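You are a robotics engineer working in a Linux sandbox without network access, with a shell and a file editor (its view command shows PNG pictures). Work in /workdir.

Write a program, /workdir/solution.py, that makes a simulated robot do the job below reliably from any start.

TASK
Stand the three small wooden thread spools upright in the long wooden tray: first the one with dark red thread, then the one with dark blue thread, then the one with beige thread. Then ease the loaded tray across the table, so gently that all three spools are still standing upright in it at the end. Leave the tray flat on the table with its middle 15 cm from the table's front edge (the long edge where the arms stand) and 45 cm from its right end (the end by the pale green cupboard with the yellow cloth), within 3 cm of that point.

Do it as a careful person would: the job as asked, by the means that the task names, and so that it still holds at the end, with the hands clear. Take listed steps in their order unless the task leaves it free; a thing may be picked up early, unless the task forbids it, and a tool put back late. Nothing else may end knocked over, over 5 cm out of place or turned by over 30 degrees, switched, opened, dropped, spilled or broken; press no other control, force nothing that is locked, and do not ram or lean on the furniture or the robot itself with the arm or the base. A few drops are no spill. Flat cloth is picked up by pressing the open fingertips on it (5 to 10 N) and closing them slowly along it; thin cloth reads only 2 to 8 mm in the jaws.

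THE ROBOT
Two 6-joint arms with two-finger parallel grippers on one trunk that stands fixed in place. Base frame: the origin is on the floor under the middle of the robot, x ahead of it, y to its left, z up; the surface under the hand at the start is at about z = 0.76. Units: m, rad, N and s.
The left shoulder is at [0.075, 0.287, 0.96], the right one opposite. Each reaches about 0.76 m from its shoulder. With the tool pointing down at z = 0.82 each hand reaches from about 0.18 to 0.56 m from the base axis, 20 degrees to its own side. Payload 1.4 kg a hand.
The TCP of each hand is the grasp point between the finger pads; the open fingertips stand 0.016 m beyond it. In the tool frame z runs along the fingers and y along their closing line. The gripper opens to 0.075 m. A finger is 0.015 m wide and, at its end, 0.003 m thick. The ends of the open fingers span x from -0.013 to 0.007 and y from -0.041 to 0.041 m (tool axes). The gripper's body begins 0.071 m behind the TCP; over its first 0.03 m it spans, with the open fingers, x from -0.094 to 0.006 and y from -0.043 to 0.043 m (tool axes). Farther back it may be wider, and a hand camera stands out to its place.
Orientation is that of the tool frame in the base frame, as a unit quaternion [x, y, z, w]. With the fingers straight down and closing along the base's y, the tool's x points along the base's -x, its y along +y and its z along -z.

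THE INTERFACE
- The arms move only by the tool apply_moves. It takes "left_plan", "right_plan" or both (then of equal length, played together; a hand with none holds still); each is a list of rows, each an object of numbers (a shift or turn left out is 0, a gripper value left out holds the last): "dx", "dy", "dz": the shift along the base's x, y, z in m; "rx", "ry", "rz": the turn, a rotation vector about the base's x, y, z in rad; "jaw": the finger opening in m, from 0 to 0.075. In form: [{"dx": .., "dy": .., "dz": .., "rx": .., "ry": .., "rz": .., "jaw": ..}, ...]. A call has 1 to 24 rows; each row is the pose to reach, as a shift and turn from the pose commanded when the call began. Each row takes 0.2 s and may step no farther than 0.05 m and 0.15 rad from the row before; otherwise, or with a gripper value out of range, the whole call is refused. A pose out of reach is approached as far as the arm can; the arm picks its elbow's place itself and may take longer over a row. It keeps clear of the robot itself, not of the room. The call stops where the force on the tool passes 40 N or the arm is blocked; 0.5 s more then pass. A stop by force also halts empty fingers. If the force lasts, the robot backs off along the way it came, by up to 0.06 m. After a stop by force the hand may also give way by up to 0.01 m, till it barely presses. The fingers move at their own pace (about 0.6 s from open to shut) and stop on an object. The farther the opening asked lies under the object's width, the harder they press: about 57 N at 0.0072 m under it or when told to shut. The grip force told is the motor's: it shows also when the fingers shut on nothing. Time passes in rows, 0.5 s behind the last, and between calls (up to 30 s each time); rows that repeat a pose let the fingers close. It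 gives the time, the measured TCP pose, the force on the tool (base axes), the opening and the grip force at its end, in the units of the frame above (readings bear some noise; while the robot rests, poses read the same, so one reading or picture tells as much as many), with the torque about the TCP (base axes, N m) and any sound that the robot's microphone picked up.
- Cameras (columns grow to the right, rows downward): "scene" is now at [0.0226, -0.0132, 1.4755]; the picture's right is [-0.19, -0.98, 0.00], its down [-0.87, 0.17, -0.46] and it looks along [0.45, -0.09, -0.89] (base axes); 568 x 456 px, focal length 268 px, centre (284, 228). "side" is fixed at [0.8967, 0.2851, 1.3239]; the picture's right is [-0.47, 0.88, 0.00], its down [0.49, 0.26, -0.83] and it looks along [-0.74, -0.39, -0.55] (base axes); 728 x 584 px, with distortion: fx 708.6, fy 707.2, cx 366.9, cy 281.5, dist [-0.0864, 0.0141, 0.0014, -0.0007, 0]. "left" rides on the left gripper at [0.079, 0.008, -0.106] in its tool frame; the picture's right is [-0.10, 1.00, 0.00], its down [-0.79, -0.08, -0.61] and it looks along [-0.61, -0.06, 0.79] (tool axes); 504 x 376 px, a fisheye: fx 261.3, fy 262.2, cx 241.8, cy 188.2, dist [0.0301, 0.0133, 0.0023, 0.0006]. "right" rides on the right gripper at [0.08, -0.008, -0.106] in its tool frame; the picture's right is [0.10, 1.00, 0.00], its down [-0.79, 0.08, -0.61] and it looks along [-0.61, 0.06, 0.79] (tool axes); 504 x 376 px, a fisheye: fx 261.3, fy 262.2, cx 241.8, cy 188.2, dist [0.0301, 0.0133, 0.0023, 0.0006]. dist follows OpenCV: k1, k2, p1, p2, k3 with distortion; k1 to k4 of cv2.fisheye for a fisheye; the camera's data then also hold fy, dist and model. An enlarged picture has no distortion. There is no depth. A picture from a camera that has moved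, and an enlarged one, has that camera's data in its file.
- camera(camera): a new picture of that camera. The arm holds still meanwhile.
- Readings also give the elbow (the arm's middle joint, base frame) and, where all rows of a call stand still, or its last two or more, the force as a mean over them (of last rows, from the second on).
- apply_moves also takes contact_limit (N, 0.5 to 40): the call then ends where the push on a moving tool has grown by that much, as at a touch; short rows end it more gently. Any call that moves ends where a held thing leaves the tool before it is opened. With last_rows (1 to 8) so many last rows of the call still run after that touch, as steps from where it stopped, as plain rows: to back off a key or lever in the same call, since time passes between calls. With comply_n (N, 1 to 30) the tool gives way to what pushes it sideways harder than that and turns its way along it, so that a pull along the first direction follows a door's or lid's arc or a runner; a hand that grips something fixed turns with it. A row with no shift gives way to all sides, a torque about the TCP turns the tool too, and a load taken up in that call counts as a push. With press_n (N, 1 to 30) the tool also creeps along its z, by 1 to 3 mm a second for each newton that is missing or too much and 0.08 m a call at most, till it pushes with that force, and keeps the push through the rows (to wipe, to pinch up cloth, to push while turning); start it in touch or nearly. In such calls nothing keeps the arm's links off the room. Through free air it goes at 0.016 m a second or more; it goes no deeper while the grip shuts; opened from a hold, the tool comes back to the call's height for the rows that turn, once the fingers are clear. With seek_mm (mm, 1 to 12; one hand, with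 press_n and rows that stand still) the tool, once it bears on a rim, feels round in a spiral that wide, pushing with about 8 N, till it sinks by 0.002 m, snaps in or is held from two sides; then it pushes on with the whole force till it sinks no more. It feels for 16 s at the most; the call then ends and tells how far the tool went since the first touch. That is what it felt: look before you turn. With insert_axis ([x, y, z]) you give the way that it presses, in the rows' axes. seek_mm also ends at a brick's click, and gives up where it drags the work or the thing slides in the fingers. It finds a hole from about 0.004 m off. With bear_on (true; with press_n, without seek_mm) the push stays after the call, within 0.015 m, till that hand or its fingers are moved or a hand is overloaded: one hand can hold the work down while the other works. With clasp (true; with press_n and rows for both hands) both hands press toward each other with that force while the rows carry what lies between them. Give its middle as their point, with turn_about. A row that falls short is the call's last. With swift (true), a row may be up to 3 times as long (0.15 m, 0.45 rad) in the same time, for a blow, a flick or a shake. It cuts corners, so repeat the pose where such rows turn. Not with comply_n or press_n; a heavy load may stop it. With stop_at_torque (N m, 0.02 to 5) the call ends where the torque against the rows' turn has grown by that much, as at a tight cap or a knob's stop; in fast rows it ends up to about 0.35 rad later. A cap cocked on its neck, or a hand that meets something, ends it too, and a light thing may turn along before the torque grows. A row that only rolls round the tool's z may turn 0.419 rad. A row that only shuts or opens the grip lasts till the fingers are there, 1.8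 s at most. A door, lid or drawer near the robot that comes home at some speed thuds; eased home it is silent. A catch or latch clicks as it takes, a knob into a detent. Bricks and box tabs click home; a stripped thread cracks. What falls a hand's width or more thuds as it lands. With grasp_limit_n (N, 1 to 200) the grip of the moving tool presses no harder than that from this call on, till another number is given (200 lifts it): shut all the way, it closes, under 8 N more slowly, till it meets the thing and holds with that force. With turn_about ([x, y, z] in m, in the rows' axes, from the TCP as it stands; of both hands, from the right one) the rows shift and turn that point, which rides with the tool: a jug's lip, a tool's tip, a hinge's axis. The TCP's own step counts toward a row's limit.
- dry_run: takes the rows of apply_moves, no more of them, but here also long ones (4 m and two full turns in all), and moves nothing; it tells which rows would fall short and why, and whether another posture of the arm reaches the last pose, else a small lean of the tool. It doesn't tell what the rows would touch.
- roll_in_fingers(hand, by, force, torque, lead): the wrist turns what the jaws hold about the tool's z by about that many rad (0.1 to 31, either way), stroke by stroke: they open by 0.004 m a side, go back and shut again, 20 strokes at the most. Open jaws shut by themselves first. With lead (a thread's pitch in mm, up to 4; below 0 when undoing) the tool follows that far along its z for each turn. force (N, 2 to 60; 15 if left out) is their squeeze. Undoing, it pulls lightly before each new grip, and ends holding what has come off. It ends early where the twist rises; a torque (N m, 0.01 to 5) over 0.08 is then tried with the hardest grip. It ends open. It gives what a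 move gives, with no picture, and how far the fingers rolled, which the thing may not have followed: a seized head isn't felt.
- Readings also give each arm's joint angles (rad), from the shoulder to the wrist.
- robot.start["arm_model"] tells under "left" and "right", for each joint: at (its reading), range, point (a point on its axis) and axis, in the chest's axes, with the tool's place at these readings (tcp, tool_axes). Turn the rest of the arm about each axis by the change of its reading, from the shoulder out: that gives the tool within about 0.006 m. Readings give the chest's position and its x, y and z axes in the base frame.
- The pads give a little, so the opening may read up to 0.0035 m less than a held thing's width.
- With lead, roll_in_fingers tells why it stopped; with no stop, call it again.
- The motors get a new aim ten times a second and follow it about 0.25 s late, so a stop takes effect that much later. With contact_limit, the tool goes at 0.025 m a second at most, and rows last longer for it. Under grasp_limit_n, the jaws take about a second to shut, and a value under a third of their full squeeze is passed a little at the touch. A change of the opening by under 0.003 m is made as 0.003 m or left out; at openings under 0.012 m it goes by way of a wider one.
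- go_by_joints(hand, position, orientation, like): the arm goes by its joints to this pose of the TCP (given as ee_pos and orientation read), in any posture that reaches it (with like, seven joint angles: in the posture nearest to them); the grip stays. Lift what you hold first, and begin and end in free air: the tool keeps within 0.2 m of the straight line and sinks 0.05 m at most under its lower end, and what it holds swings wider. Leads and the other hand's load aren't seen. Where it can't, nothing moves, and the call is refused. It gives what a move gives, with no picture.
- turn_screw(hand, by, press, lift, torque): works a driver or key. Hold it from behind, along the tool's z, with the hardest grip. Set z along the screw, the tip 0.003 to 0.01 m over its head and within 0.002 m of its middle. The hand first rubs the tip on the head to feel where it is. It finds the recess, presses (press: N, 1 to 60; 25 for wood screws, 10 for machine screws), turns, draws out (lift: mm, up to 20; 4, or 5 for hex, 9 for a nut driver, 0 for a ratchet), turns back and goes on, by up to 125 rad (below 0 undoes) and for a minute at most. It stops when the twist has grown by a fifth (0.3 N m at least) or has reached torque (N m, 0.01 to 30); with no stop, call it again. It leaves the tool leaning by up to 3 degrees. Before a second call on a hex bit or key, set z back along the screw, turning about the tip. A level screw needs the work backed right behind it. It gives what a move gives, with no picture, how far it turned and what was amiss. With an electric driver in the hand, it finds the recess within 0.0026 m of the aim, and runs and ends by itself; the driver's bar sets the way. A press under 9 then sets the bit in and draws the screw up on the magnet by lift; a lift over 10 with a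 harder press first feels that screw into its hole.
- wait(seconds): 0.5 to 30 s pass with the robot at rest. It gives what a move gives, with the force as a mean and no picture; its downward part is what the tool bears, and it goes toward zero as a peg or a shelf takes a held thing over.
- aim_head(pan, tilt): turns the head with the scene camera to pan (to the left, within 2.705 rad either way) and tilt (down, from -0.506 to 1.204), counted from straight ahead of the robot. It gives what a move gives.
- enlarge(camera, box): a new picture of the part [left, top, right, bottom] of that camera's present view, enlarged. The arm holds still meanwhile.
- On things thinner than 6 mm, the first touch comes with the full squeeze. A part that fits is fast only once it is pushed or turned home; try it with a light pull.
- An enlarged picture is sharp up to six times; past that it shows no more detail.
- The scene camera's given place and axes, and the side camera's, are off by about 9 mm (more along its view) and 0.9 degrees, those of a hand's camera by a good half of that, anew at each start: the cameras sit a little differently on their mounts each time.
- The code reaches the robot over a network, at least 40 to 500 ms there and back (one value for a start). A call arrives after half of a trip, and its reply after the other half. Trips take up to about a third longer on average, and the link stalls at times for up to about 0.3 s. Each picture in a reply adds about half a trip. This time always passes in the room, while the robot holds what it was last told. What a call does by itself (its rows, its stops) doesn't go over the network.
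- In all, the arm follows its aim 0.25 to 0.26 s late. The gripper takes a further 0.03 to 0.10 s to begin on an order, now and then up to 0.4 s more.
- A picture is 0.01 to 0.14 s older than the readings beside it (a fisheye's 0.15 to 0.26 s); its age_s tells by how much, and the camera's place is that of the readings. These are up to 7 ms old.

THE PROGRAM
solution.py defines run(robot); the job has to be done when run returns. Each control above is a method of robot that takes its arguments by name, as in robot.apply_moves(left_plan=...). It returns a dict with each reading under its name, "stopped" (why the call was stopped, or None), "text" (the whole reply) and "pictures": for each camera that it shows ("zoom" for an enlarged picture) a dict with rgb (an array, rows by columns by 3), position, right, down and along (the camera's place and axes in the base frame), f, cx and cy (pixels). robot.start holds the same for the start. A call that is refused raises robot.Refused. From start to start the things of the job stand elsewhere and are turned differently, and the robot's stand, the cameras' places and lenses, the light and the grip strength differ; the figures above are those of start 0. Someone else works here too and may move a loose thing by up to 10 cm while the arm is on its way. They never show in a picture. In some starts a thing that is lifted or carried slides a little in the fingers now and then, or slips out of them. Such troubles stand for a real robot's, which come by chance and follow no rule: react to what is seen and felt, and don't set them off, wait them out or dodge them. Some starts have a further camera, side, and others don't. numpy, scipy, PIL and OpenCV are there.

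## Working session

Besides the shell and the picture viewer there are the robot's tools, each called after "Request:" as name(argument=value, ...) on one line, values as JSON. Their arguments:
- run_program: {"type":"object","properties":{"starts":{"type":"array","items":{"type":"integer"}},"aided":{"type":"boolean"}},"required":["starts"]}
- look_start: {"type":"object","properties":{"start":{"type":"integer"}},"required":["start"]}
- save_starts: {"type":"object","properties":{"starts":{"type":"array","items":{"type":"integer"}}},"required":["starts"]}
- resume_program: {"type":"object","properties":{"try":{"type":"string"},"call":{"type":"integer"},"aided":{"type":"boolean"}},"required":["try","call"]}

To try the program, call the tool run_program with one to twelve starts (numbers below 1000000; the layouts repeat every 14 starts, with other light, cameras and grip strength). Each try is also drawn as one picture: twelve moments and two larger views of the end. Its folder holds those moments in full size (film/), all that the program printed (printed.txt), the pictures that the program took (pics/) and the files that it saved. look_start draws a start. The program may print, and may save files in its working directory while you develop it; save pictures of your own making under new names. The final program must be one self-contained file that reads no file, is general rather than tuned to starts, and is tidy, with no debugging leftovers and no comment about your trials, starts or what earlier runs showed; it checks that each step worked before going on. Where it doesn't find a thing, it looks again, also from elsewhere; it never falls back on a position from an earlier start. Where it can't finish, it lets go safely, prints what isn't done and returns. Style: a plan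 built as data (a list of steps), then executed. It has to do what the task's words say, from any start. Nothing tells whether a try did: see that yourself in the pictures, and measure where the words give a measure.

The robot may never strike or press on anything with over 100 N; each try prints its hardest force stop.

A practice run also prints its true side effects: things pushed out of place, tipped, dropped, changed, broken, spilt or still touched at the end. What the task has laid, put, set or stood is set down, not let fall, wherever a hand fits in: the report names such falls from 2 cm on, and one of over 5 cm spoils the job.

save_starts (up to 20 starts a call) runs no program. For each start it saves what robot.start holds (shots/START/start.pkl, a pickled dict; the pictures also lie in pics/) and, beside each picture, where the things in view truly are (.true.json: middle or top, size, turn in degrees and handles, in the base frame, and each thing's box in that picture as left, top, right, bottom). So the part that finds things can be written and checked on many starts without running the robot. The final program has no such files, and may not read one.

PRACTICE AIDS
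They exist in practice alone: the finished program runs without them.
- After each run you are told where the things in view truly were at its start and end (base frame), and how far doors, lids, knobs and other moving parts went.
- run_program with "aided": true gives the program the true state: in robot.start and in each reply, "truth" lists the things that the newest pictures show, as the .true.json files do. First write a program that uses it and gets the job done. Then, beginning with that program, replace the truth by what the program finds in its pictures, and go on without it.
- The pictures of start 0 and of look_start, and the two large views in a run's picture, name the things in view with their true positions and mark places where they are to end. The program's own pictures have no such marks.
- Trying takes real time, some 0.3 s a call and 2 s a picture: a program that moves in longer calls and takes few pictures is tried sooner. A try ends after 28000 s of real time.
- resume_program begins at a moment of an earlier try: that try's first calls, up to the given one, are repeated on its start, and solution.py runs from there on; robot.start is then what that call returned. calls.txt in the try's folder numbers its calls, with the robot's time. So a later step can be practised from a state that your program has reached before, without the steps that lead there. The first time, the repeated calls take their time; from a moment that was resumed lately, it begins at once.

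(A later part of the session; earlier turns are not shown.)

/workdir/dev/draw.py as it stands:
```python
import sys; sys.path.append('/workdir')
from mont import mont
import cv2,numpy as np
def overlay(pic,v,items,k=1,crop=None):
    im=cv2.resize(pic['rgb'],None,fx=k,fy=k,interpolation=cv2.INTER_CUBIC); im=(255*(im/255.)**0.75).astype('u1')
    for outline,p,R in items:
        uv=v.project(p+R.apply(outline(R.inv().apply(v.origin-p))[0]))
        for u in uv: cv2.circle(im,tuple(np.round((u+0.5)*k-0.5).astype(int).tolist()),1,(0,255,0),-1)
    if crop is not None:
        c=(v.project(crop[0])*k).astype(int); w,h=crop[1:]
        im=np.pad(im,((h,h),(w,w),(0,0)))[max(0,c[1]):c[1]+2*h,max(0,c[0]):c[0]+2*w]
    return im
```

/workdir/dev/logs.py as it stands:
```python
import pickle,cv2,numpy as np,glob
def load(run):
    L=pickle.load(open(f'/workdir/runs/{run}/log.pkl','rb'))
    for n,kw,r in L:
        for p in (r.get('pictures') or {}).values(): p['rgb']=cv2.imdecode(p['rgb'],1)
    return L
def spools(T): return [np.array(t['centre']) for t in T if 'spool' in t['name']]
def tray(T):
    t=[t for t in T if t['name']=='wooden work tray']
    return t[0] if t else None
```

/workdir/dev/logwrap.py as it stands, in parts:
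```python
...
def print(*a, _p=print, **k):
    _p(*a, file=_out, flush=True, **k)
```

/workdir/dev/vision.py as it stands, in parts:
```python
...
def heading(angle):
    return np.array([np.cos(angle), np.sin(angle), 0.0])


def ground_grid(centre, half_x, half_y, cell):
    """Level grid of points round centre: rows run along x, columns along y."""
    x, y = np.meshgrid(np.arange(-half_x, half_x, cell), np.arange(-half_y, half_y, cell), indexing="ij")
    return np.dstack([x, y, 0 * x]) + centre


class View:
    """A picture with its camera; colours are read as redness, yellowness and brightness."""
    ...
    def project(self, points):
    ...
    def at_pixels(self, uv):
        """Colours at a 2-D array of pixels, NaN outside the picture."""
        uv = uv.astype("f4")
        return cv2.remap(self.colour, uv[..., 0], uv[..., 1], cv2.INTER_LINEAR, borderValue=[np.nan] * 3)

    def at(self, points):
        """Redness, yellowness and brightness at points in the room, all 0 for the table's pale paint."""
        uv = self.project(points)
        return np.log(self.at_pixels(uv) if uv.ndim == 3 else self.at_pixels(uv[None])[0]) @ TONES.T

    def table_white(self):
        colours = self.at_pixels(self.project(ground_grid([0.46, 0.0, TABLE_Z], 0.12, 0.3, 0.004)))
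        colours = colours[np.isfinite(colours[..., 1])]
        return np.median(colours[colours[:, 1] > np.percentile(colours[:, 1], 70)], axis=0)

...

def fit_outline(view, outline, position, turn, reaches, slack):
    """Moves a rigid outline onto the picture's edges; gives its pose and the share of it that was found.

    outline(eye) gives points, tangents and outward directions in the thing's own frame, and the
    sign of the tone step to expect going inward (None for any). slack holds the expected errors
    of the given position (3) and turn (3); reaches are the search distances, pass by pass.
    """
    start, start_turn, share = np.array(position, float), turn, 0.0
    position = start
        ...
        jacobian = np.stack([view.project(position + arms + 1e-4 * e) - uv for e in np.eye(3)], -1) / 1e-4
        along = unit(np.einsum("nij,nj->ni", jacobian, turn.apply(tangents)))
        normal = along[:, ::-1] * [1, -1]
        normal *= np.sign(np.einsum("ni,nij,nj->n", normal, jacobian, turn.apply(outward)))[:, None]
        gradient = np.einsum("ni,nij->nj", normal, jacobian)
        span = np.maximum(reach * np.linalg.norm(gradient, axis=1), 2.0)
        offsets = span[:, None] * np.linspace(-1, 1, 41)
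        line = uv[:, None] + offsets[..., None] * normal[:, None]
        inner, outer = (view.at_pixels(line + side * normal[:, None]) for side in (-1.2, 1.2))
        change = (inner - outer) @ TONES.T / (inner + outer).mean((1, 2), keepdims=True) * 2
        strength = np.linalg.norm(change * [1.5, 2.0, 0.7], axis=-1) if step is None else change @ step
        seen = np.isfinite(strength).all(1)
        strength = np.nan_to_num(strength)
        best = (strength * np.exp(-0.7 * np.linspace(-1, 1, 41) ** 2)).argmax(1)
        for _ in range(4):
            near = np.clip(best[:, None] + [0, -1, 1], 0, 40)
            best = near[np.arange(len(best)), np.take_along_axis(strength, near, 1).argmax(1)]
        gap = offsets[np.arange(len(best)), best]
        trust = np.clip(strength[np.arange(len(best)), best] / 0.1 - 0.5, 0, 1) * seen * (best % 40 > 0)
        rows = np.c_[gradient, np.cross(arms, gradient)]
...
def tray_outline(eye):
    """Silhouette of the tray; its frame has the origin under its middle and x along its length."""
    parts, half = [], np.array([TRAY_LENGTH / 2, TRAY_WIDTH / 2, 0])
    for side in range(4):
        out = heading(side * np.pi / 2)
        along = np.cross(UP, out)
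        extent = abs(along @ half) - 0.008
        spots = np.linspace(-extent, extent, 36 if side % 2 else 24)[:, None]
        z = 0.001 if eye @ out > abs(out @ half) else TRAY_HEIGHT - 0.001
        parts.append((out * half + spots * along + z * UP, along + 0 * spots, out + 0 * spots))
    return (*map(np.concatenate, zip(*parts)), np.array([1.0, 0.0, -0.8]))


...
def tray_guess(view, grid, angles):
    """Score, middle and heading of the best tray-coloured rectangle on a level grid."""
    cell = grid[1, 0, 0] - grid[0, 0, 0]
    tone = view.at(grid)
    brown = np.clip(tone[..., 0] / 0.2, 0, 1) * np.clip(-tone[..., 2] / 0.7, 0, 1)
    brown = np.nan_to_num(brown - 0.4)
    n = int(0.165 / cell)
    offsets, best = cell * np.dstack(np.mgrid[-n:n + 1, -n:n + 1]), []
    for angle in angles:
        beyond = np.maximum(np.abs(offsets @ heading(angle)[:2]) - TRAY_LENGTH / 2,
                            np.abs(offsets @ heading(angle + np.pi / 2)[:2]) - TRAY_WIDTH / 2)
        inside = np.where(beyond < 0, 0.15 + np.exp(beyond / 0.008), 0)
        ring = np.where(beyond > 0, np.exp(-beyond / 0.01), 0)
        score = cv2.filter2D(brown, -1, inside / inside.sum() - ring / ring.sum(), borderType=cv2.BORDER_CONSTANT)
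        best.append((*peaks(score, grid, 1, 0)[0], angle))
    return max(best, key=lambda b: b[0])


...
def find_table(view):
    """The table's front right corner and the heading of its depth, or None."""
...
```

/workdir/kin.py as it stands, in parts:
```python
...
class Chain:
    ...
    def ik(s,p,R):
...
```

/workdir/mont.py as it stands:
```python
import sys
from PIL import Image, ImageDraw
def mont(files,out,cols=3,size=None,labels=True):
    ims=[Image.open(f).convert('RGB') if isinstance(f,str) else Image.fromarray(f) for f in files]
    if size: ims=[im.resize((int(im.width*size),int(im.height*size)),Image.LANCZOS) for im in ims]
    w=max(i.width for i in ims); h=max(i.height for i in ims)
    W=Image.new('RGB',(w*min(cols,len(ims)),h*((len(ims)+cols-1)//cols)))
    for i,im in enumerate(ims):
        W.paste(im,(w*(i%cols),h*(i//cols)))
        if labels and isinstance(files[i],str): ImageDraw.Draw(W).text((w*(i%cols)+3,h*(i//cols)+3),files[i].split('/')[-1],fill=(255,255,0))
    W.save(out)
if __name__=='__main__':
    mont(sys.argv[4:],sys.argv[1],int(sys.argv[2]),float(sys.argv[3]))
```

View /tmp/a.png

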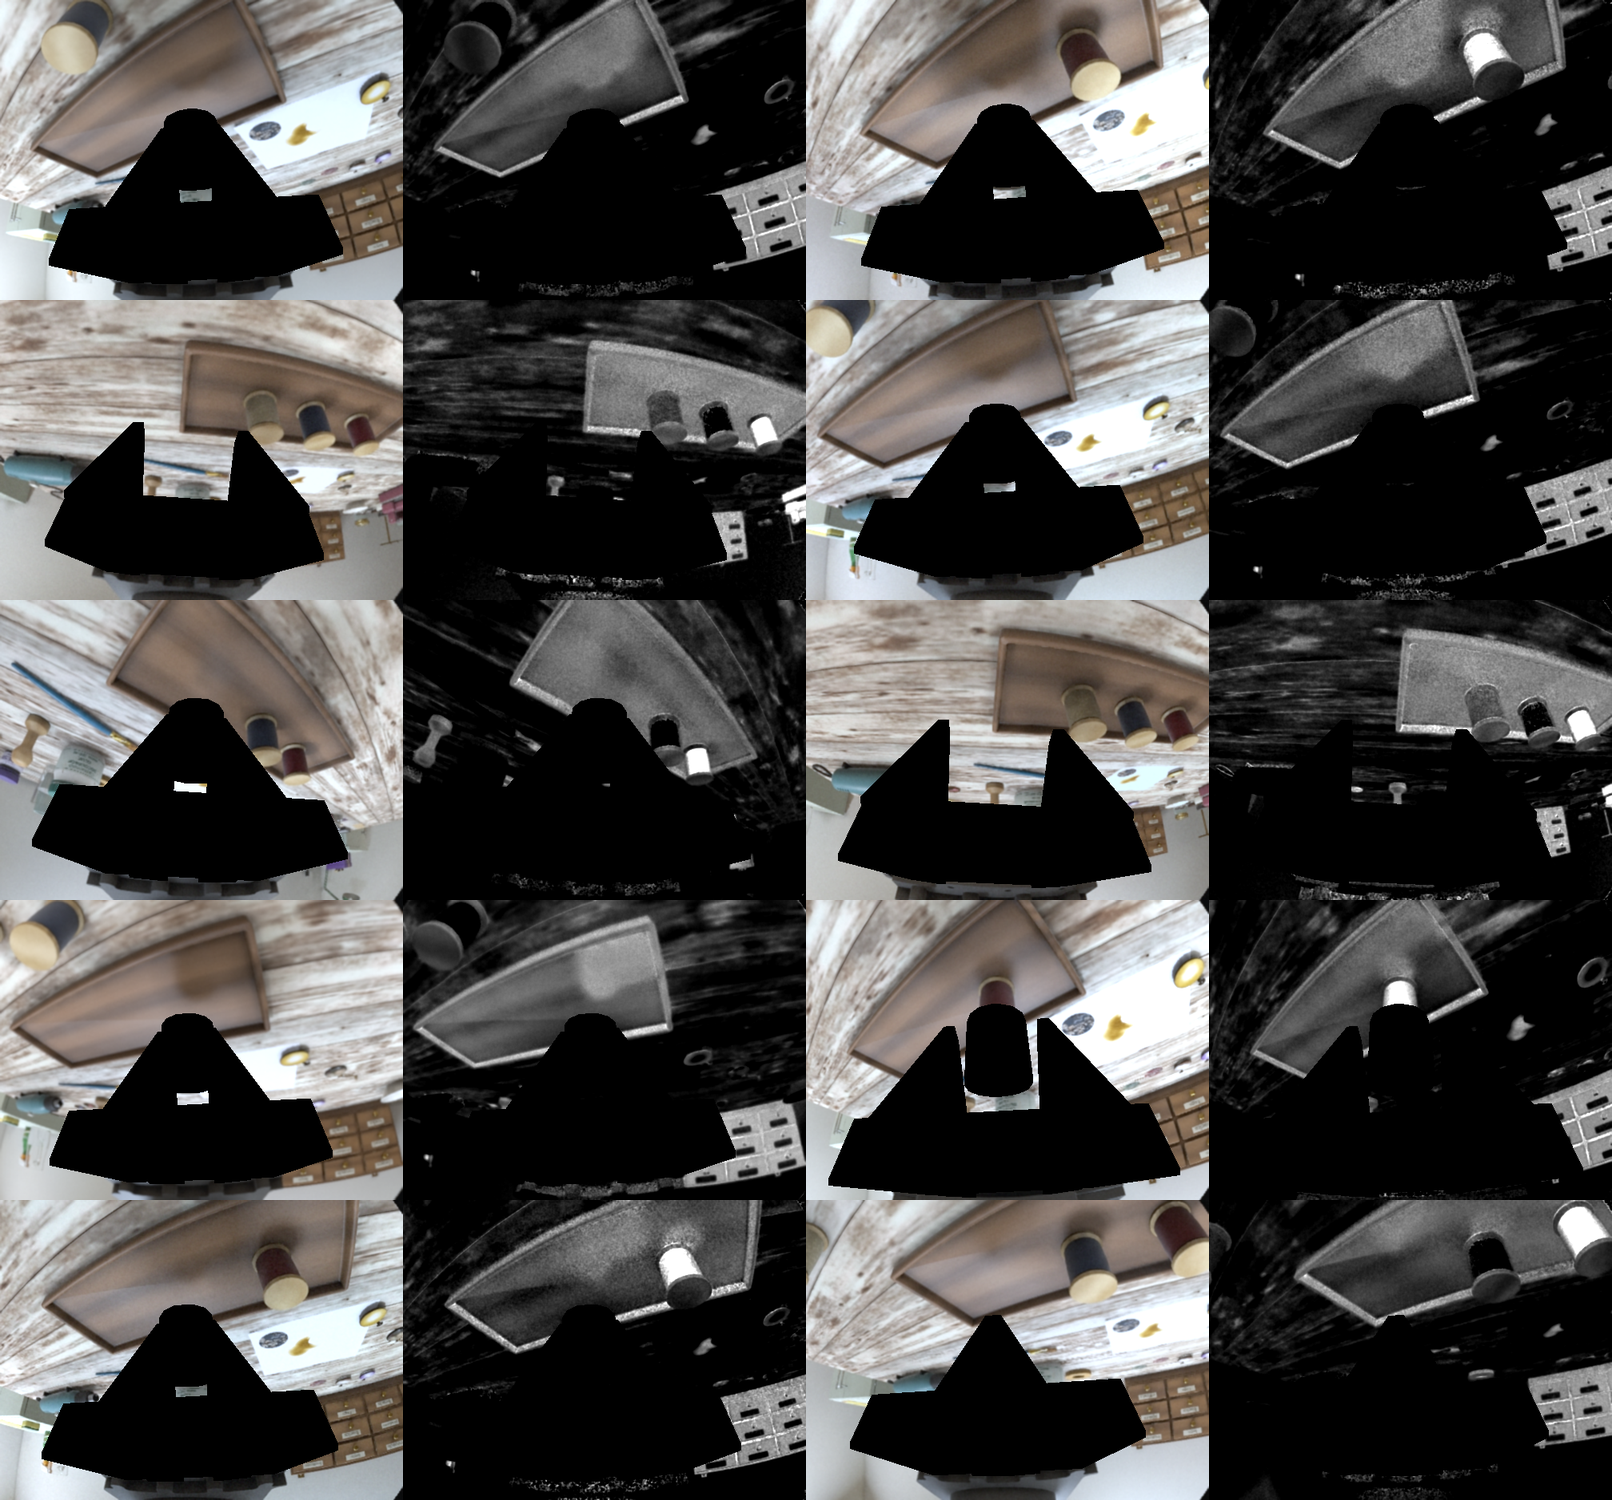

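```bash
cd /workdir/dev; python3 - <<'E'
s=open('vision.py').read()
s=s.replace('''    tone = view.at(grid)
    brown = np.clip(tone[..., 0] / 0.2, 0, 1) * np.clip(-tone[..., 2] / 0.7, 0, 1)
    brown = np.nan_to_num(brown - 0.4)
''','''    brown = np.nan_to_num(np.clip(view.at(grid)[..., 0] / 0.2, 0, 1) - 0.45)
''')
s=s.replace('''        inner, outer = (view.at_pixels(line + side * normal[:, None]) for side in (-1.2, 1.2))
''','''        inner, outer = (np.mean([view.at_pixels(line + side * depth * normal[:, None]) for depth in band], axis=0)
                        for side in (-1, 1))
''')
s=s.replace("def fit_outline(view, outline, position, turn, reaches, slack):","def fit_outline(view, outline, position, turn, reaches, slack, band=(1.2,)):")
s=s.replace("np.array([1.0, 0.0, -0.8]))","TRAY_STEP)").replace("UP = np","TRAY_STEP = np.array([1.5, 0.0, -0.1])\nUP = np")
open('vision.py','w').write(s)
E
cat > t8.py <<'E'
from logs import *; from draw import *
from vision import *
import vision
import pickle
np.set_printoptions(precision=1,suppress=True,linewidth=200)
data=[d for d in pickle.load(open('/tmp/tray.pkl','rb')) if d[0] not in ('end_lo','slot_lo')]
for d in data:
    v=d[2]; v.colour=v.colour.astype('f4')
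    s,c,a=tray_guess(v,ground_grid(d[5]+[0,0,0.008],0.2,0.2,0.004),np.radians(np.arange(72,110,3))); c=c*[1,1,0]+[0,0,0.76]
    d[3:5]=[(s,c,a),None]
for step,band in (([1.5,0,-0.1],(1.2,)),([1.5,0,-0.1],(1.2,2.5,4)),([1.5,0,-0.3],(1.2,2.5,4)),([1.5,0,0],(1.2,3,5,7))):
    vision.TRAY_STEP[:]=step; res={}; ims=[]
    for d in data:
        v=d[2]; s,c,a=d[3]
        p,Q,sh=fit_outline(v,tray_outline,c,Rotation.from_euler('z',a),(0.02,0.012,0.008,0.005,0.003,0.002),[0.02,0.02,0.01,0.05,0.05,0.1] if d[0]!='head' else [0.02,0.02,0.02,0.01,0.01,0.1],band)
        res.setdefault(d[0],[]).append(np.r_[100*s,100*sh,1000*(p-d[5])])
    print(step,band)
    for k,A in sorted(res.items()):
        A=np.array(A); print('  ',k,len(A),'mean',A.mean(0),'sd',A.std(0),'min',A.min(0),'max',A.max(0))
E
python3 t8.py
```

```text
[1.5, 0, -0.1] (1.2,)
   end_hi 14 mean [45.3 80.   3.5  6.8  2.9] sd [ 7.4 17.5  9.2  8.8  5.3] min [33.5 25.8 -7.3 -5.  -6.4] max [59.6 96.3 29.7 28.9 10.8]
   end_mid 14 mean [37.4 67.1  1.5  6.1  2.5] sd [ 6.3 14.2  5.3  6.4  5.6] min [30.3 29.  -5.4 -5.2 -6.9] max [51.  85.3 14.3 18.6 10.8]
   head 28 mean [48.  90.2  0.7  2.1 -1.8] sd [7.5 4.7 8.4 9.1 8.1] min [ 34.   76.1 -14.8 -17.1 -11.5] max [59.1 97.5 18.5 15.6 14.9]
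   slot_hi 34 mean [31.1 81.9  4.2 -2.6  1.7] sd [ 7.6 10.2  4.7  8.9  3.5] min [ 15.6  53.3  -7.6 -32.9  -6.9] max [48.9 94.6 14.9 16.8  8.1]
   slot_mid 50 mean [32.3 75.3  3.7 -4.   2. ] sd [ 6.6 12.3  4.6 13.2  4.1] min [ 18.7  29.   -5.9 -64.5 -11.1] max [51.8 91.4 14.7 24.  12.4]
[1.5, 0, -0.1] (1.2, 2.5, 4)
   end_hi 14 mean [45.3 91.8  4.3  6.6  4. ] sd [ 7.4 11.2  7.2  8.2  7.4] min [33.5 55.3 -6.8 -5.2 -7.4] max [59.6 99.9 22.4 25.4 20.6]
   end_mid 14 mean [37.4 79.3  1.5  5.9  2.6] sd [ 6.3 14.7  6.4  6.3  6. ] min [30.3 42.  -7.4 -5.2 -8.7] max [51.  93.3 16.5 17.8 10.5]
   head 28 mean [48.  96.9  1.   2.1 -2.1] sd [7.5 1.9 8.6 9.1 8. ] min [ 34.   93.1 -15.4 -17.  -11.9] max [59.1 99.8 18.1 15.4 14.2]
   slot_hi 34 mean [31.1 90.7  4.3 -3.5  1.6] sd [ 7.6  8.7  5.  11.6  3.3] min [ 15.6  65.6  -7.7 -49.4  -6.5] max [48.9 99.2 14.7 16.7  8.5]
   slot_mid 50 mean [32.3 87.5  3.9 -4.5  1.9] sd [ 6.6 11.7  4.2 12.3  4.3] min [ 18.7  44.1  -3.4 -52.9 -11.1] max [51.8 99.5 17.5 13.1 11.8]
[1.5, 0, -0.3] (1.2, 2.5, 4)
   end_hi 14 mean [45.3 92.8  2.5  6.7  3.6] sd [ 7.4 12.4  9.   8.7  6. ] min [33.5 48.7 -7.  -5.1 -6.8] max [59.6 99.7 29.2 28.4 13.3]
   end_mid 14 mean [37.4 85.7  0.6  5.8  4.4] sd [6.3 8.3 4.6 6.1 6.5] min [30.3 57.9 -7.  -5.3 -7.3] max [51.  92.9 10.1 16.8 13.8]
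   head 28 mean [48.  98.8  0.6  2.3 -3.3] sd [7.5 1.6 8.5 9.2 7.9] min [ 34.   94.2 -17.1 -16.8 -12.2] max [ 59.1 100.   17.4  15.8  13.1]
   slot_hi 34 mean [31.1 90.8  3.1 -5.1  1.6] sd [ 7.6 10.1  5.  15.4  4.5] min [ 15.6  56.6  -7.6 -55.1  -8.9] max [48.9 99.9 14.7 16.4 13.3]
   slot_mid 50 mean [32.3 87.4  2.5 -4.9  1.8] sd [ 6.6 10.2  4.7 13.8  4.6] min [ 18.7  58.6  -7.3 -55.3 -10.9] max [ 51.8 100.   16.3  13.   11.5]
[1.5, 0, 0] (1.2, 3, 5, 7)
   end_hi 14 mean [45.3 90.7  5.1  6.6  4.4] sd [7.4 7.9 9.  8.8 6.1] min [33.5 72.9 -2.3 -5.5 -5.1] max [59.6 99.1 33.7 28.9 14.6]
   end_mid 14 mean [37.4 85.6  6.5  5.8  2.2] sd [ 6.3 12.7  7.9  5.9  5.3] min [30.3 52.2 -2.6 -5.4 -5. ] max [51.  97.  27.1 15.1 11.4]
   head 28 mean [48.  81.5  0.8  2.3  0.1] sd [7.5 8.9 8.5 9.2 7.1] min [ 34.   64.9 -15.4 -17.   -9.9] max [59.1 95.8 16.8 15.8 14. ]
   slot_hi 34 mean [31.1 82.5  4.  -2.6  3.3] sd [ 7.6 12.5  4.5  8.2  4.1] min [ 15.6  49.5  -5.6 -28.4  -4.3] max [48.9 96.4 14.8 16.8 16.6]
   slot_mid 50 mean [32.3 82.2  4.3 -3.3  2.6] sd [ 6.6 11.4  4.  11.5  4.2] min [ 18.7  42.8  -3.  -39.5 -12. ] max [51.8 98.  15.3 26.4 13.4]
```

```bash
cd /workdir/dev; cat > t8.py <<'E'
from logs import *; from draw import *
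from vision import *
import vision
import pickle
np.set_printoptions(precision=1,suppress=True,linewidth=200)
data=[d for d in pickle.load(open('/tmp/tray.pkl','rb')) if d[0] not in ('end_lo','slot_lo','head')]
vision.TRAY_STEP[:]=[1.5,0,-0.2]; ims=[]
for d in data:
    v=d[2]; v.colour=v.colour.astype('f4')
    s,c,a=tray_guess(v,ground_grid(d[5]+[0,0,0.008],0.2,0.2,0.004),np.radians(np.arange(72,110,3))); c=c*[1,1,0]+[0,0,0.76]
    R0=Rotation.from_euler('z',a)
    p,Q,sh=fit_outline(v,tray_outline,c,R0,(0.02,0.012,0.008,0.005,0.003,0.002),[0.02,0.02,0.01,0.05,0.05,0.1],(1.2,2.5,4))
    if np.linalg.norm(p-d[5])>0.02 or sh<0.65:
        print(d[0],d[1],1000*(c-d[5]),1000*(p-d[5]),np.degrees((Q*R0.inv()).as_rotvec()),round(sh,2))
        pic={'rgb':((np.clip(np.nan_to_num(v.colour),0,1.3)/1.3)*255).astype('u1')}
        im=overlay(pic,v,[(tray_outline,p,Q)],1)
        for u in v.project(c+R0.apply(tray_outline(R0.inv().apply(v.origin-c))[0])): cv2.circle(im,tuple(np.round(u).astype(int).tolist()),1,(255,0,0),-1)
        ims.append(im)
mont(ims[:12],'/tmp/a.png',4,0.85)
E
python3 t8.py
```

```text
slot_mid 006_start1 [ 20. -44.   0.] [ 12.7 -38.1   4.2] [ 3.5 -2.5 -3.4] 0.73
slot_mid 006_start1 [ 12. -36.   0.] [ 16.  -40.8  -1.7] [ 2.4 -2.2  2.1] 0.67
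slot_mid 006_start1 [  8. -36.   0.] [  5.9 -23.8   2.3] [-0.  -2.2  4.1] 0.79
slot_hi 006_start1 [ 16. -40.   0.] [ 14.7 -55.2  -1.9] [ 4.8 -2.7  8.5] 0.78
slot_mid 006_start3 [  4. -36.   0.] [  6.9 -33.1  -3. ] [ 0.5 -0.3 -1. ] 0.64
end_hi 006_start4 [28. 12.  0.] [11.3 16.2 12.8] [ 3.6 -1.8  3.3] 0.97
end_mid 006_start4 [12. 12.  0.] [14.4 13.4  8.1] [ 2.2 -4.3  2. ] 0.84
slot_hi 006_start5 [  8. -36.   0.] [ 10.9 -47.3  -1.5] [ 3.8 -2.6  4.1] 0.56
slot_mid 006_start5 [  4. -36.   0.] [  3.7 -26.2  -1.7] [-0.8 -1.2  3.9] 0.8
slot_mid 006_start9 [  4. -44.   0.] [  2.8 -53.9  -5.3] [ 1.7 -1.3  0.4] 0.51
end_hi 006_start11 [32. 28.  0.] [21.2 25.2 21.3] [ 0.8 -2.4  2.4] 0.57
end_mid 006_start11 [16. 16.  0.] [ 9.6 16.5  2.2] [-3.4 -0.9  2.3] 0.47
```

View /tmp/a.png

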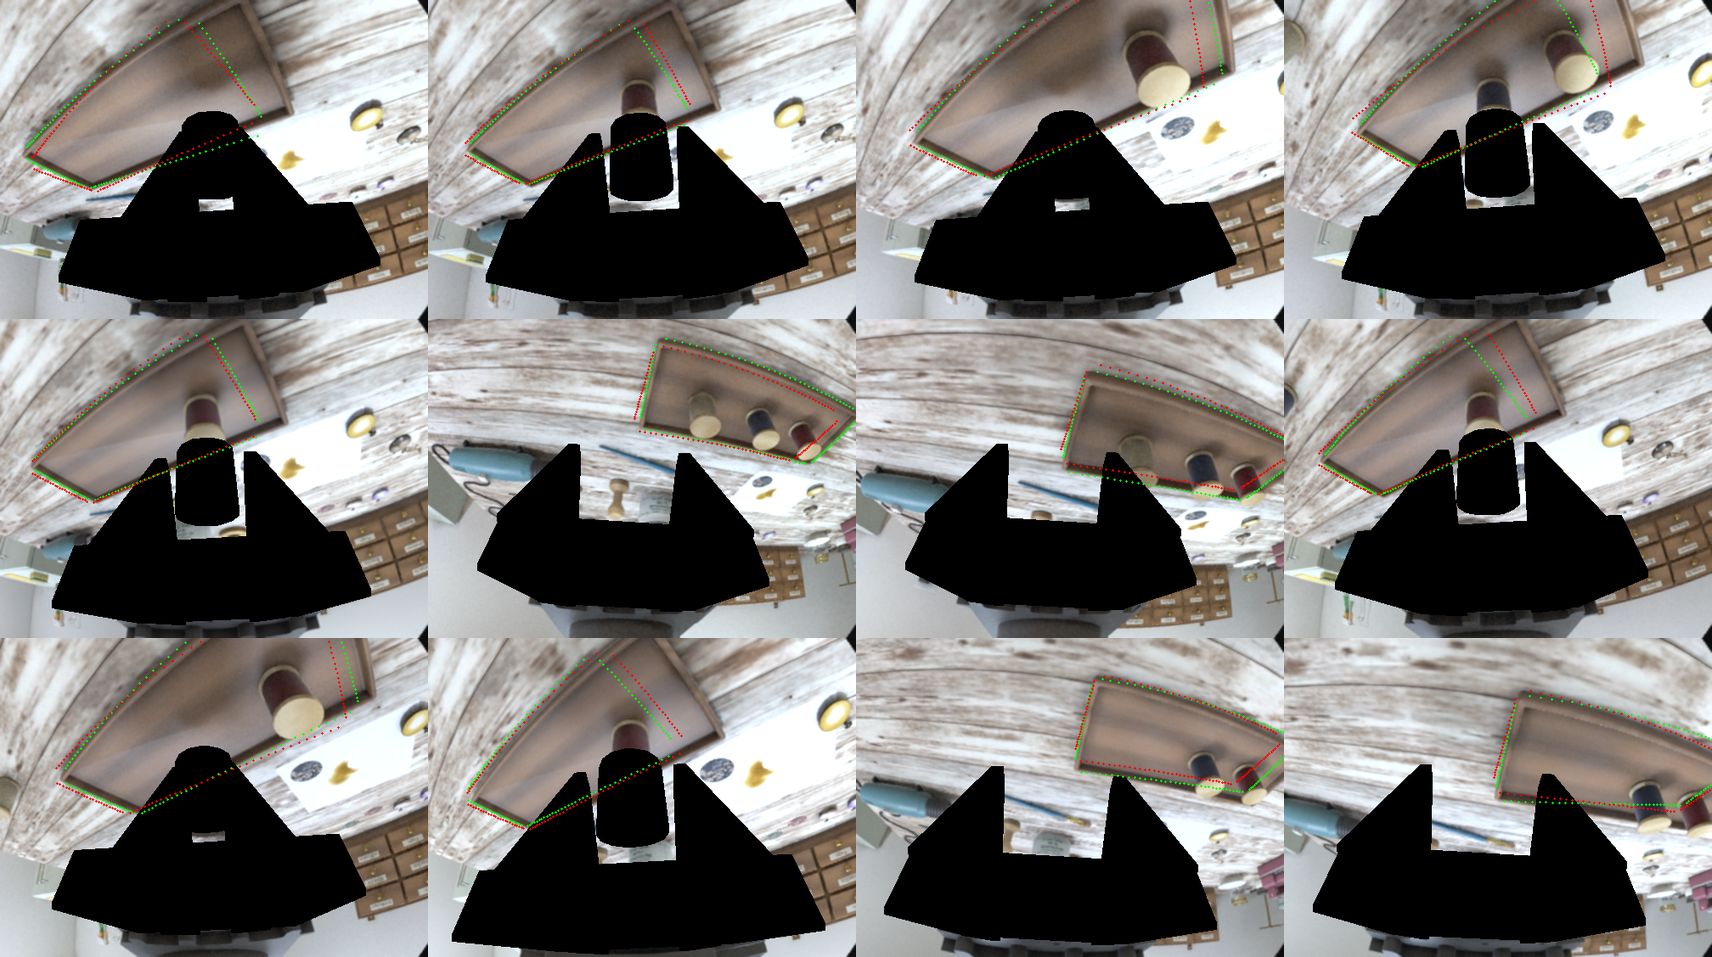

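```bash
cd /workdir/dev; sed -i 's/seen = np.isfinite(strength).all(1)/seen = np.isfinite(strength[:, 14:27]).all(1)/; s/TRAY_STEP = np.array(\[1.5, 0.0, -0.1\])/TRAY_STEP = np.array([1.5, 0.0, -0.2])/' vision.py; cat > t8.py <<'E'
from logs import *; from draw import *
from vision import *
import vision
import pickle,time
np.set_printoptions(precision=1,suppress=True,linewidth=200)
data=[d for d in pickle.load(open('/tmp/tray.pkl','rb')) if d[0] not in ('head',)]
ims=[]; res={}; t0=time.time()
for d in data:
    v=d[2]; v.colour=v.colour.astype('f4')
    s,c,a=tray_guess(v,ground_grid(d[5]+[0,0,0.008],0.2,0.2,0.004),np.radians(np.arange(72,110,3))); c=c*[1,1,0]+[0,0,0.76]
    R0=Rotation.from_euler('z',a)
    F=[fit_outline(v,tray_outline,c+k*heading(a),R0,(0.02,0.012,0.008,0.005,0.003,0.002),[0.02,0.02,0.008,0.05,0.05,0.1],(1.2,2.5,4)) for k in (-0.03,0,0.03)]
    p,Q,sh=max(F,key=lambda f:f[2])
    near=Q.inv().apply(d[6]-p); near=p+Q.apply(near*[1,1,0]); true=d[6]-d[5]
    res.setdefault(d[0],[]).append(np.r_[100*s,100*sh,1000*(p-d[5])[:2],1000*(near[2]-0.76)])
    if d[0][-2:]!='lo' and (np.linalg.norm(p-d[5])>0.02 or sh<0.7):
        print(d[0],d[1],1000*(c-d[5]),1000*(p-d[5]),np.degrees((Q*R0.inv()).as_rotvec()),round(sh,2))
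        pic={'rgb':((np.clip(np.nan_to_num(v.colour),0,1.3)/1.3)*255).astype('u1')}
        im=overlay(pic,v,[(tray_outline,p,Q)],1)
        for u in v.project(c+R0.apply(tray_outline(R0.inv().apply(v.origin-c))[0])): cv2.circle(im,tuple(np.round(u).astype(int).tolist()),1,(255,0,0),-1)
        ims.append(im)
print((time.time()-t0)/len(data))
for k,A in sorted(res.items()):
    A=np.array(A); print('  ',k,len(A),'mean',A.mean(0),'sd',A.std(0),'min',A.min(0),'max',A.max(0))
mont(ims[:12],'/tmp/a.png',4,0.85)
E
python3 t8.py
```

```text
slot_hi 006_start4 [ 8. 16.  0.] [11.2 16.4  3.3] [-0.5 -1.6 -1. ] 0.84
end_hi 006_start4 [28. 12.  0.] [11.5 16.3 12.5] [ 3.7 -2.   3.3] 0.97
end_mid 006_start4 [12. 12.  0.] [15.3 13.5  7.1] [ 2.  -4.7  1.8] 0.85
end_hi 006_start11 [32. 28.  0.] [30.3 28.6  2.3] [ 1.2 -1.   2.3] 0.47
end_mid 006_start11 [16. 16.  0.] [ 9.9 16.9 18.5] [ 4.5 -4.6  1.2] 0.88
end_mid 006_start13 [0. 0. 0.] [-6.4  0.8  3.7] [-1.7 -3.4  0.9] 0.66
0.06556040198863053
   end_hi 14 mean [45.3 92.6  3.2  6.8  1.5] sd [ 7.4 12.8  9.   8.8  3.4] min [33.5 47.2 -6.9 -5.1 -5.3] max [59.6 99.8 30.3 28.6  6.2]
   end_lo 42 mean [25.2 55.4 -0.6 11.   4.3] sd [ 3.1 17.2 11.2 17.3  5.5] min [ 19.6  28.2 -19.7  -7.2  -7.9] max [31.5 91.2 30.1 69.1 13.8]
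   end_mid 14 mean [37.4 85.5  1.   5.8  2.2] sd [6.3 7.  5.8 6.2 4. ] min [30.3 66.4 -7.4 -5.2 -6.8] max [51.  92.5 15.3 16.9  7.4]
   slot_hi 34 mean [31.1 94.7  3.5 -0.9  2.1] sd [7.6 5.4 4.6 6.1 3.7] min [ 15.6  79.7  -7.4 -12.1  -6.7] max [48.9 99.9 14.8 16.4 11.2]
   slot_lo 84 mean [30.8 82.   1.2 -1.9  2.1] sd [ 5.8 14.   3.4  8.6  3.3] min [ 20.3  46.7  -8.1 -30.3  -6.6] max [ 47.1 100.    9.7  33.6  10.4]
   slot_mid 50 mean [32.3 91.5  2.6 -1.4  2.4] sd [6.6 6.6 3.8 6.  4.1] min [ 18.7  74.7  -7.  -11.9 -10.7] max [51.8 99.9 12.8 13.1 12.7]
```

View /tmp/a.png

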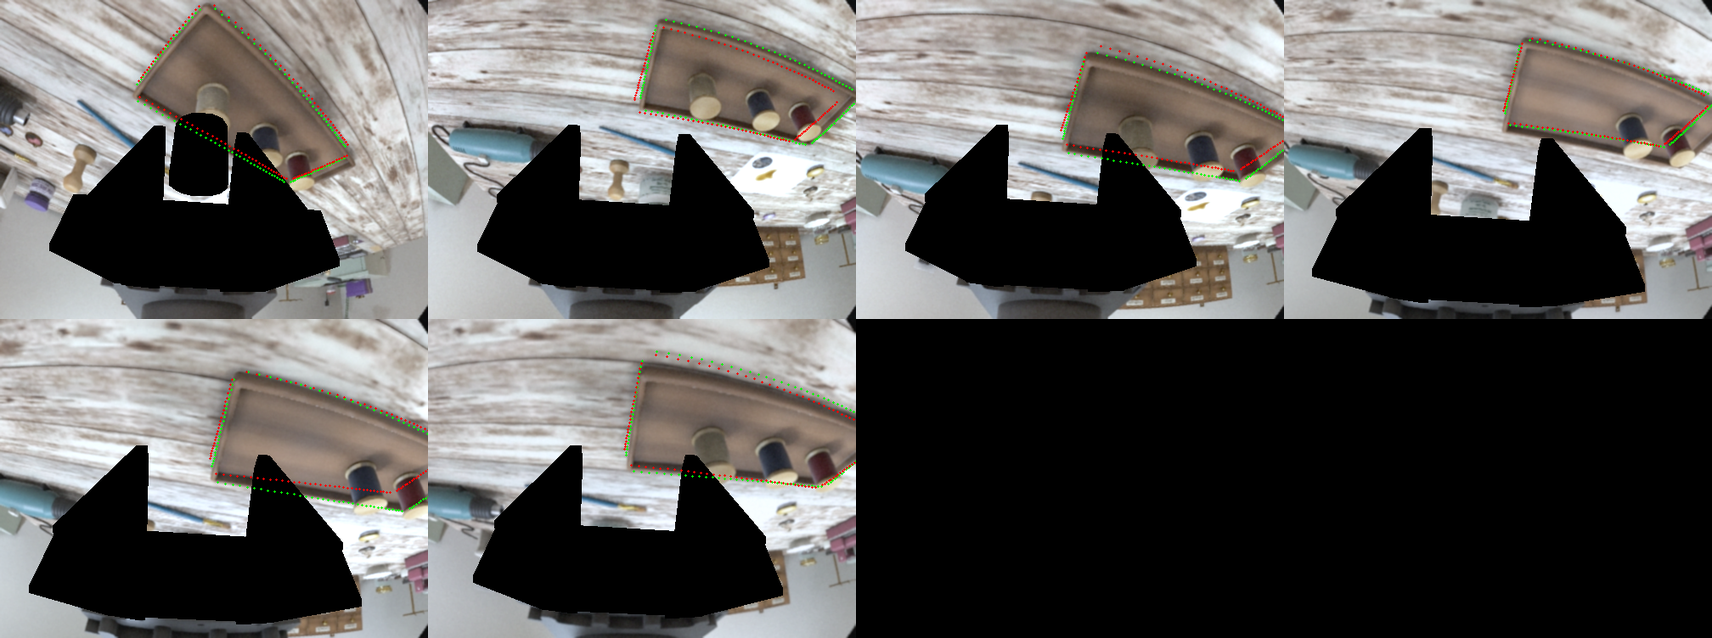

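```bash
cd /workdir/dev; cat > t9.py <<'E'
from logs import *; from view import RUNS
from draw import *
from kin import *
np.set_printoptions(precision=1,suppress=True,linewidth=200)
for run in RUNS[::2]:
    L=load(run); S=L[0][2]
    for h in('left','right'):
        ch=Chain(S['arm_model'][h],np.array(S['chest position']))
        p=np.array(S[h+'_ee_pos']); R=Rot.from_quat(S[h+'_orientation']); q0=np.delete(S[h+'_joint angles'],2); A=[]
        for n,kw,r in L:
            if n=='apply_moves' and h+'_plan' in kw:
                row=kw[h+'_plan'][-1]; p=p+[row.get(k,0) for k in('dx','dy','dz')]; R=Rot.from_rotvec([row.get(k,0) for k in('rx','ry','rz')])*R
                qc,e=ch.ik(p[None],R.as_matrix()[None]); q=np.delete(r[h+'_joint angles'],2)
                A.append(np.r_[qc[0]-q,q-q0,q]); q0=q
        A=np.array(A); out=[]
        for j in range(6):
            up=A[A[:,6+j]>0.015,j]*1000; dn=A[A[:,6+j]<-0.015,j]*1000
            out.append('%5.1f±%3.1f/%5.1f±%3.1f'%(up.mean(),up.std(),dn.mean(),dn.std()))
        print(run[4:],h[0],' | '.join(out))
E
python3 t9.py
```

```text
start0 l   3.5±3.5/ -0.3±3.5 |   9.8±5.8/ -7.5±10.1 |   1.1±8.8/-10.2±8.2 |   4.5±7.4/ -5.9±5.3 |   0.3±7.8/ -2.2±1.6 |  -2.9±7.8/ -3.1±2.7
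start0 r   4.2±2.2/ -2.0±4.5 |  13.2±5.8/ -1.4±8.7 |  -0.8±8.1/-14.8±6.5 |  10.7±5.2/  8.4±15.1 |   3.3±2.3/ -0.8±1.5 |  -3.3±3.2/ -1.4±4.9
start2 l   5.9±3.6/ -4.5±1.6 |   7.2±4.6/ -8.0±11.2 |  -0.5±9.0/ -8.5±4.4 |   6.1±5.0/ -9.4±4.8 |   4.0±3.1/ -2.8±2.6 |   1.1±5.3/ -5.9±3.0
start2 r   0.0±3.0/ -1.6±5.6 |  13.2±6.6/ -8.1±10.1 |   4.4±8.0/ -9.6±7.0 |   1.0±4.1/ -2.5±9.8 |   1.9±5.0/  0.4±5.4 |  -5.1±9.5/ -3.2±6.9
start4 l   3.7±1.0/ -3.2±2.5 |  10.8±4.2/ -6.6±11.3 |  -0.6±10.1/-15.5±5.0 |  10.0±5.8/ -4.5±5.7 |  -1.1±7.1/ -9.3±3.1 |  -0.8±4.6/ -7.4±5.4
start4 r   3.8±2.4/ -3.6±7.2 |  13.2±4.2/ -1.1±15.5 |   8.8±16.2/ -6.5±6.2 |  -0.5±6.8/ 10.6±24.2 |   3.1±3.4/  8.9±14.4 |  -2.8±4.3/-10.7±11.2
start6 l   3.3±2.4/ -2.7±1.5 |  13.2±3.9/ -5.3±10.5 |  -4.6±10.8/-11.1±3.5 |  10.0±4.1/ -1.5±5.3 |   0.7±7.2/ -0.2±4.6 |  -1.5±9.6/ -5.5±2.1
start6 r   3.6±3.0/ -4.1±5.2 |  11.4±3.1/ -2.1±11.2 |  -2.5±11.3/ -9.5±3.9 |   7.1±4.4/ -4.4±7.0 |   6.0±3.7/ -3.6±3.4 |  -2.2±7.5/ -4.3±3.6
start8 l   2.9±1.5/ -1.7±1.2 |  13.8±4.4/ -3.3±11.0 |  -0.5±8.6/-12.2±4.5 |   6.8±4.1/ -4.4±4.0 |   2.5±2.1/ -2.8±3.7 |  -0.3±3.9/ -2.2±1.3
start8 r   2.3±0.7/ -7.7±6.2 |  15.8±4.3/  0.3±11.4 |  10.8±12.0/ -9.4±7.4 |   3.5±6.4/  2.6±21.9 |   2.1±5.7/  3.6±13.2 |  -2.0±4.9/ -6.1±6.2
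start10 l   2.1±0.5/ -4.1±2.6 |  16.0±3.4/ -8.3±10.1 |   0.1±6.7/-14.2±10.3 |   6.5±6.0/ -0.0±8.2 |  -4.5±0.4/ -4.6±2.1 |   0.4±6.9/ -8.9±2.2
start10 r   3.2±0.0/ -3.3±4.8 |  13.6±2.3/ -2.1±6.2 |   2.3±8.4/ -4.7±5.9 |   4.6±3.6/  8.5±14.2 |   6.5±0.0/ -1.2±6.2 |  -6.8±0.0/ -4.2±2.8
start12 l   0.2±3.1/ -3.4±1.0 |  14.4±3.5/-10.1±9.6 |   2.9±9.3/ -9.5±4.9 |   6.3±5.1/-10.5±4.9 |  -6.0±4.5/ -6.4±1.5 |  -3.4±7.8/ -4.3±1.5
start12 r   4.6±3.3/ -5.9±3.5 |  10.2±5.6/ -1.0±11.1 |   7.5±10.6/-12.3±7.5 |   4.6±5.1/  9.1±21.1 |   0.2±5.4/  6.3±14.9 |  -3.3±3.2/ -8.3±4.2
```

```bash
cd /workdir/dev; cat > t9.py <<'E'
from logs import *; from view import RUNS
from draw import *; from vision import *
np.set_printoptions(precision=1,suppress=True,linewidth=200)
ims=[]
for run in RUNS[::2]:
    L=load(run); pic=L[3][2]['pictures']['scene']; white=View(pic).table_white(); T=L[3][2]['truth']
    corner,ang,c1,c2,sk=find_table(View(pic,white))
    v=View(L[4][2]['pictures']['zoom'],white)
    s,c,a=tray_guess(v,ground_grid([0.48,0.04,0.768],0.24,0.32,0.004),np.radians(np.arange(0,180,3))); c=c*[1,1,0]+[0,0,0.76]
    p,R,sh=fit_outline(v,tray_outline,c,Rotation.from_euler('z',a),(0.01,0.005,0.003,0.002),[0.02,0.02,0.0001,0.01,0.01,0.1],(1.2,2.5,4))
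    strip=np.array([t for t in T if 'strip' in t['name']][0]['top']); tc=np.array(tray(T)['centre'])
    X=np.arange(0.04,-0.04,-0.0006); Y=np.arange(0.85,0.3,-0.0006)
    G=corner+X[:,None,None]*heading(ang)+Y[:,None]*heading(ang+np.pi/2)
    im=np.clip(np.nan_to_num(v.at_pixels(v.project(G)))*200,0,255).astype('u1')
    im[np.argmin(abs(X)),::6]=(255,0,0)
    true=(p-corner)@heading(ang)-(tc[0]-strip[0]+0.13); im[np.argmin(abs(X-true)),3::6]=(0,255,0)
    t=np.nanmedian(v.at(G),1)
    P=np.full((len(X),300,3),255,'u1')
    for k,col in enumerate(((255,0,0),(200,160,0),(0,0,0))):
        for i in range(len(X)): cv2.circle(P,(int(np.clip(150+t[i,k]*(300,300,100)[k],0,299)),i),1,col,-1)
    ims.append(np.hstack([im,P]))
mont(ims,'/tmp/a.png',1)
E
python3 t9.py
```

```text
(no output)
```

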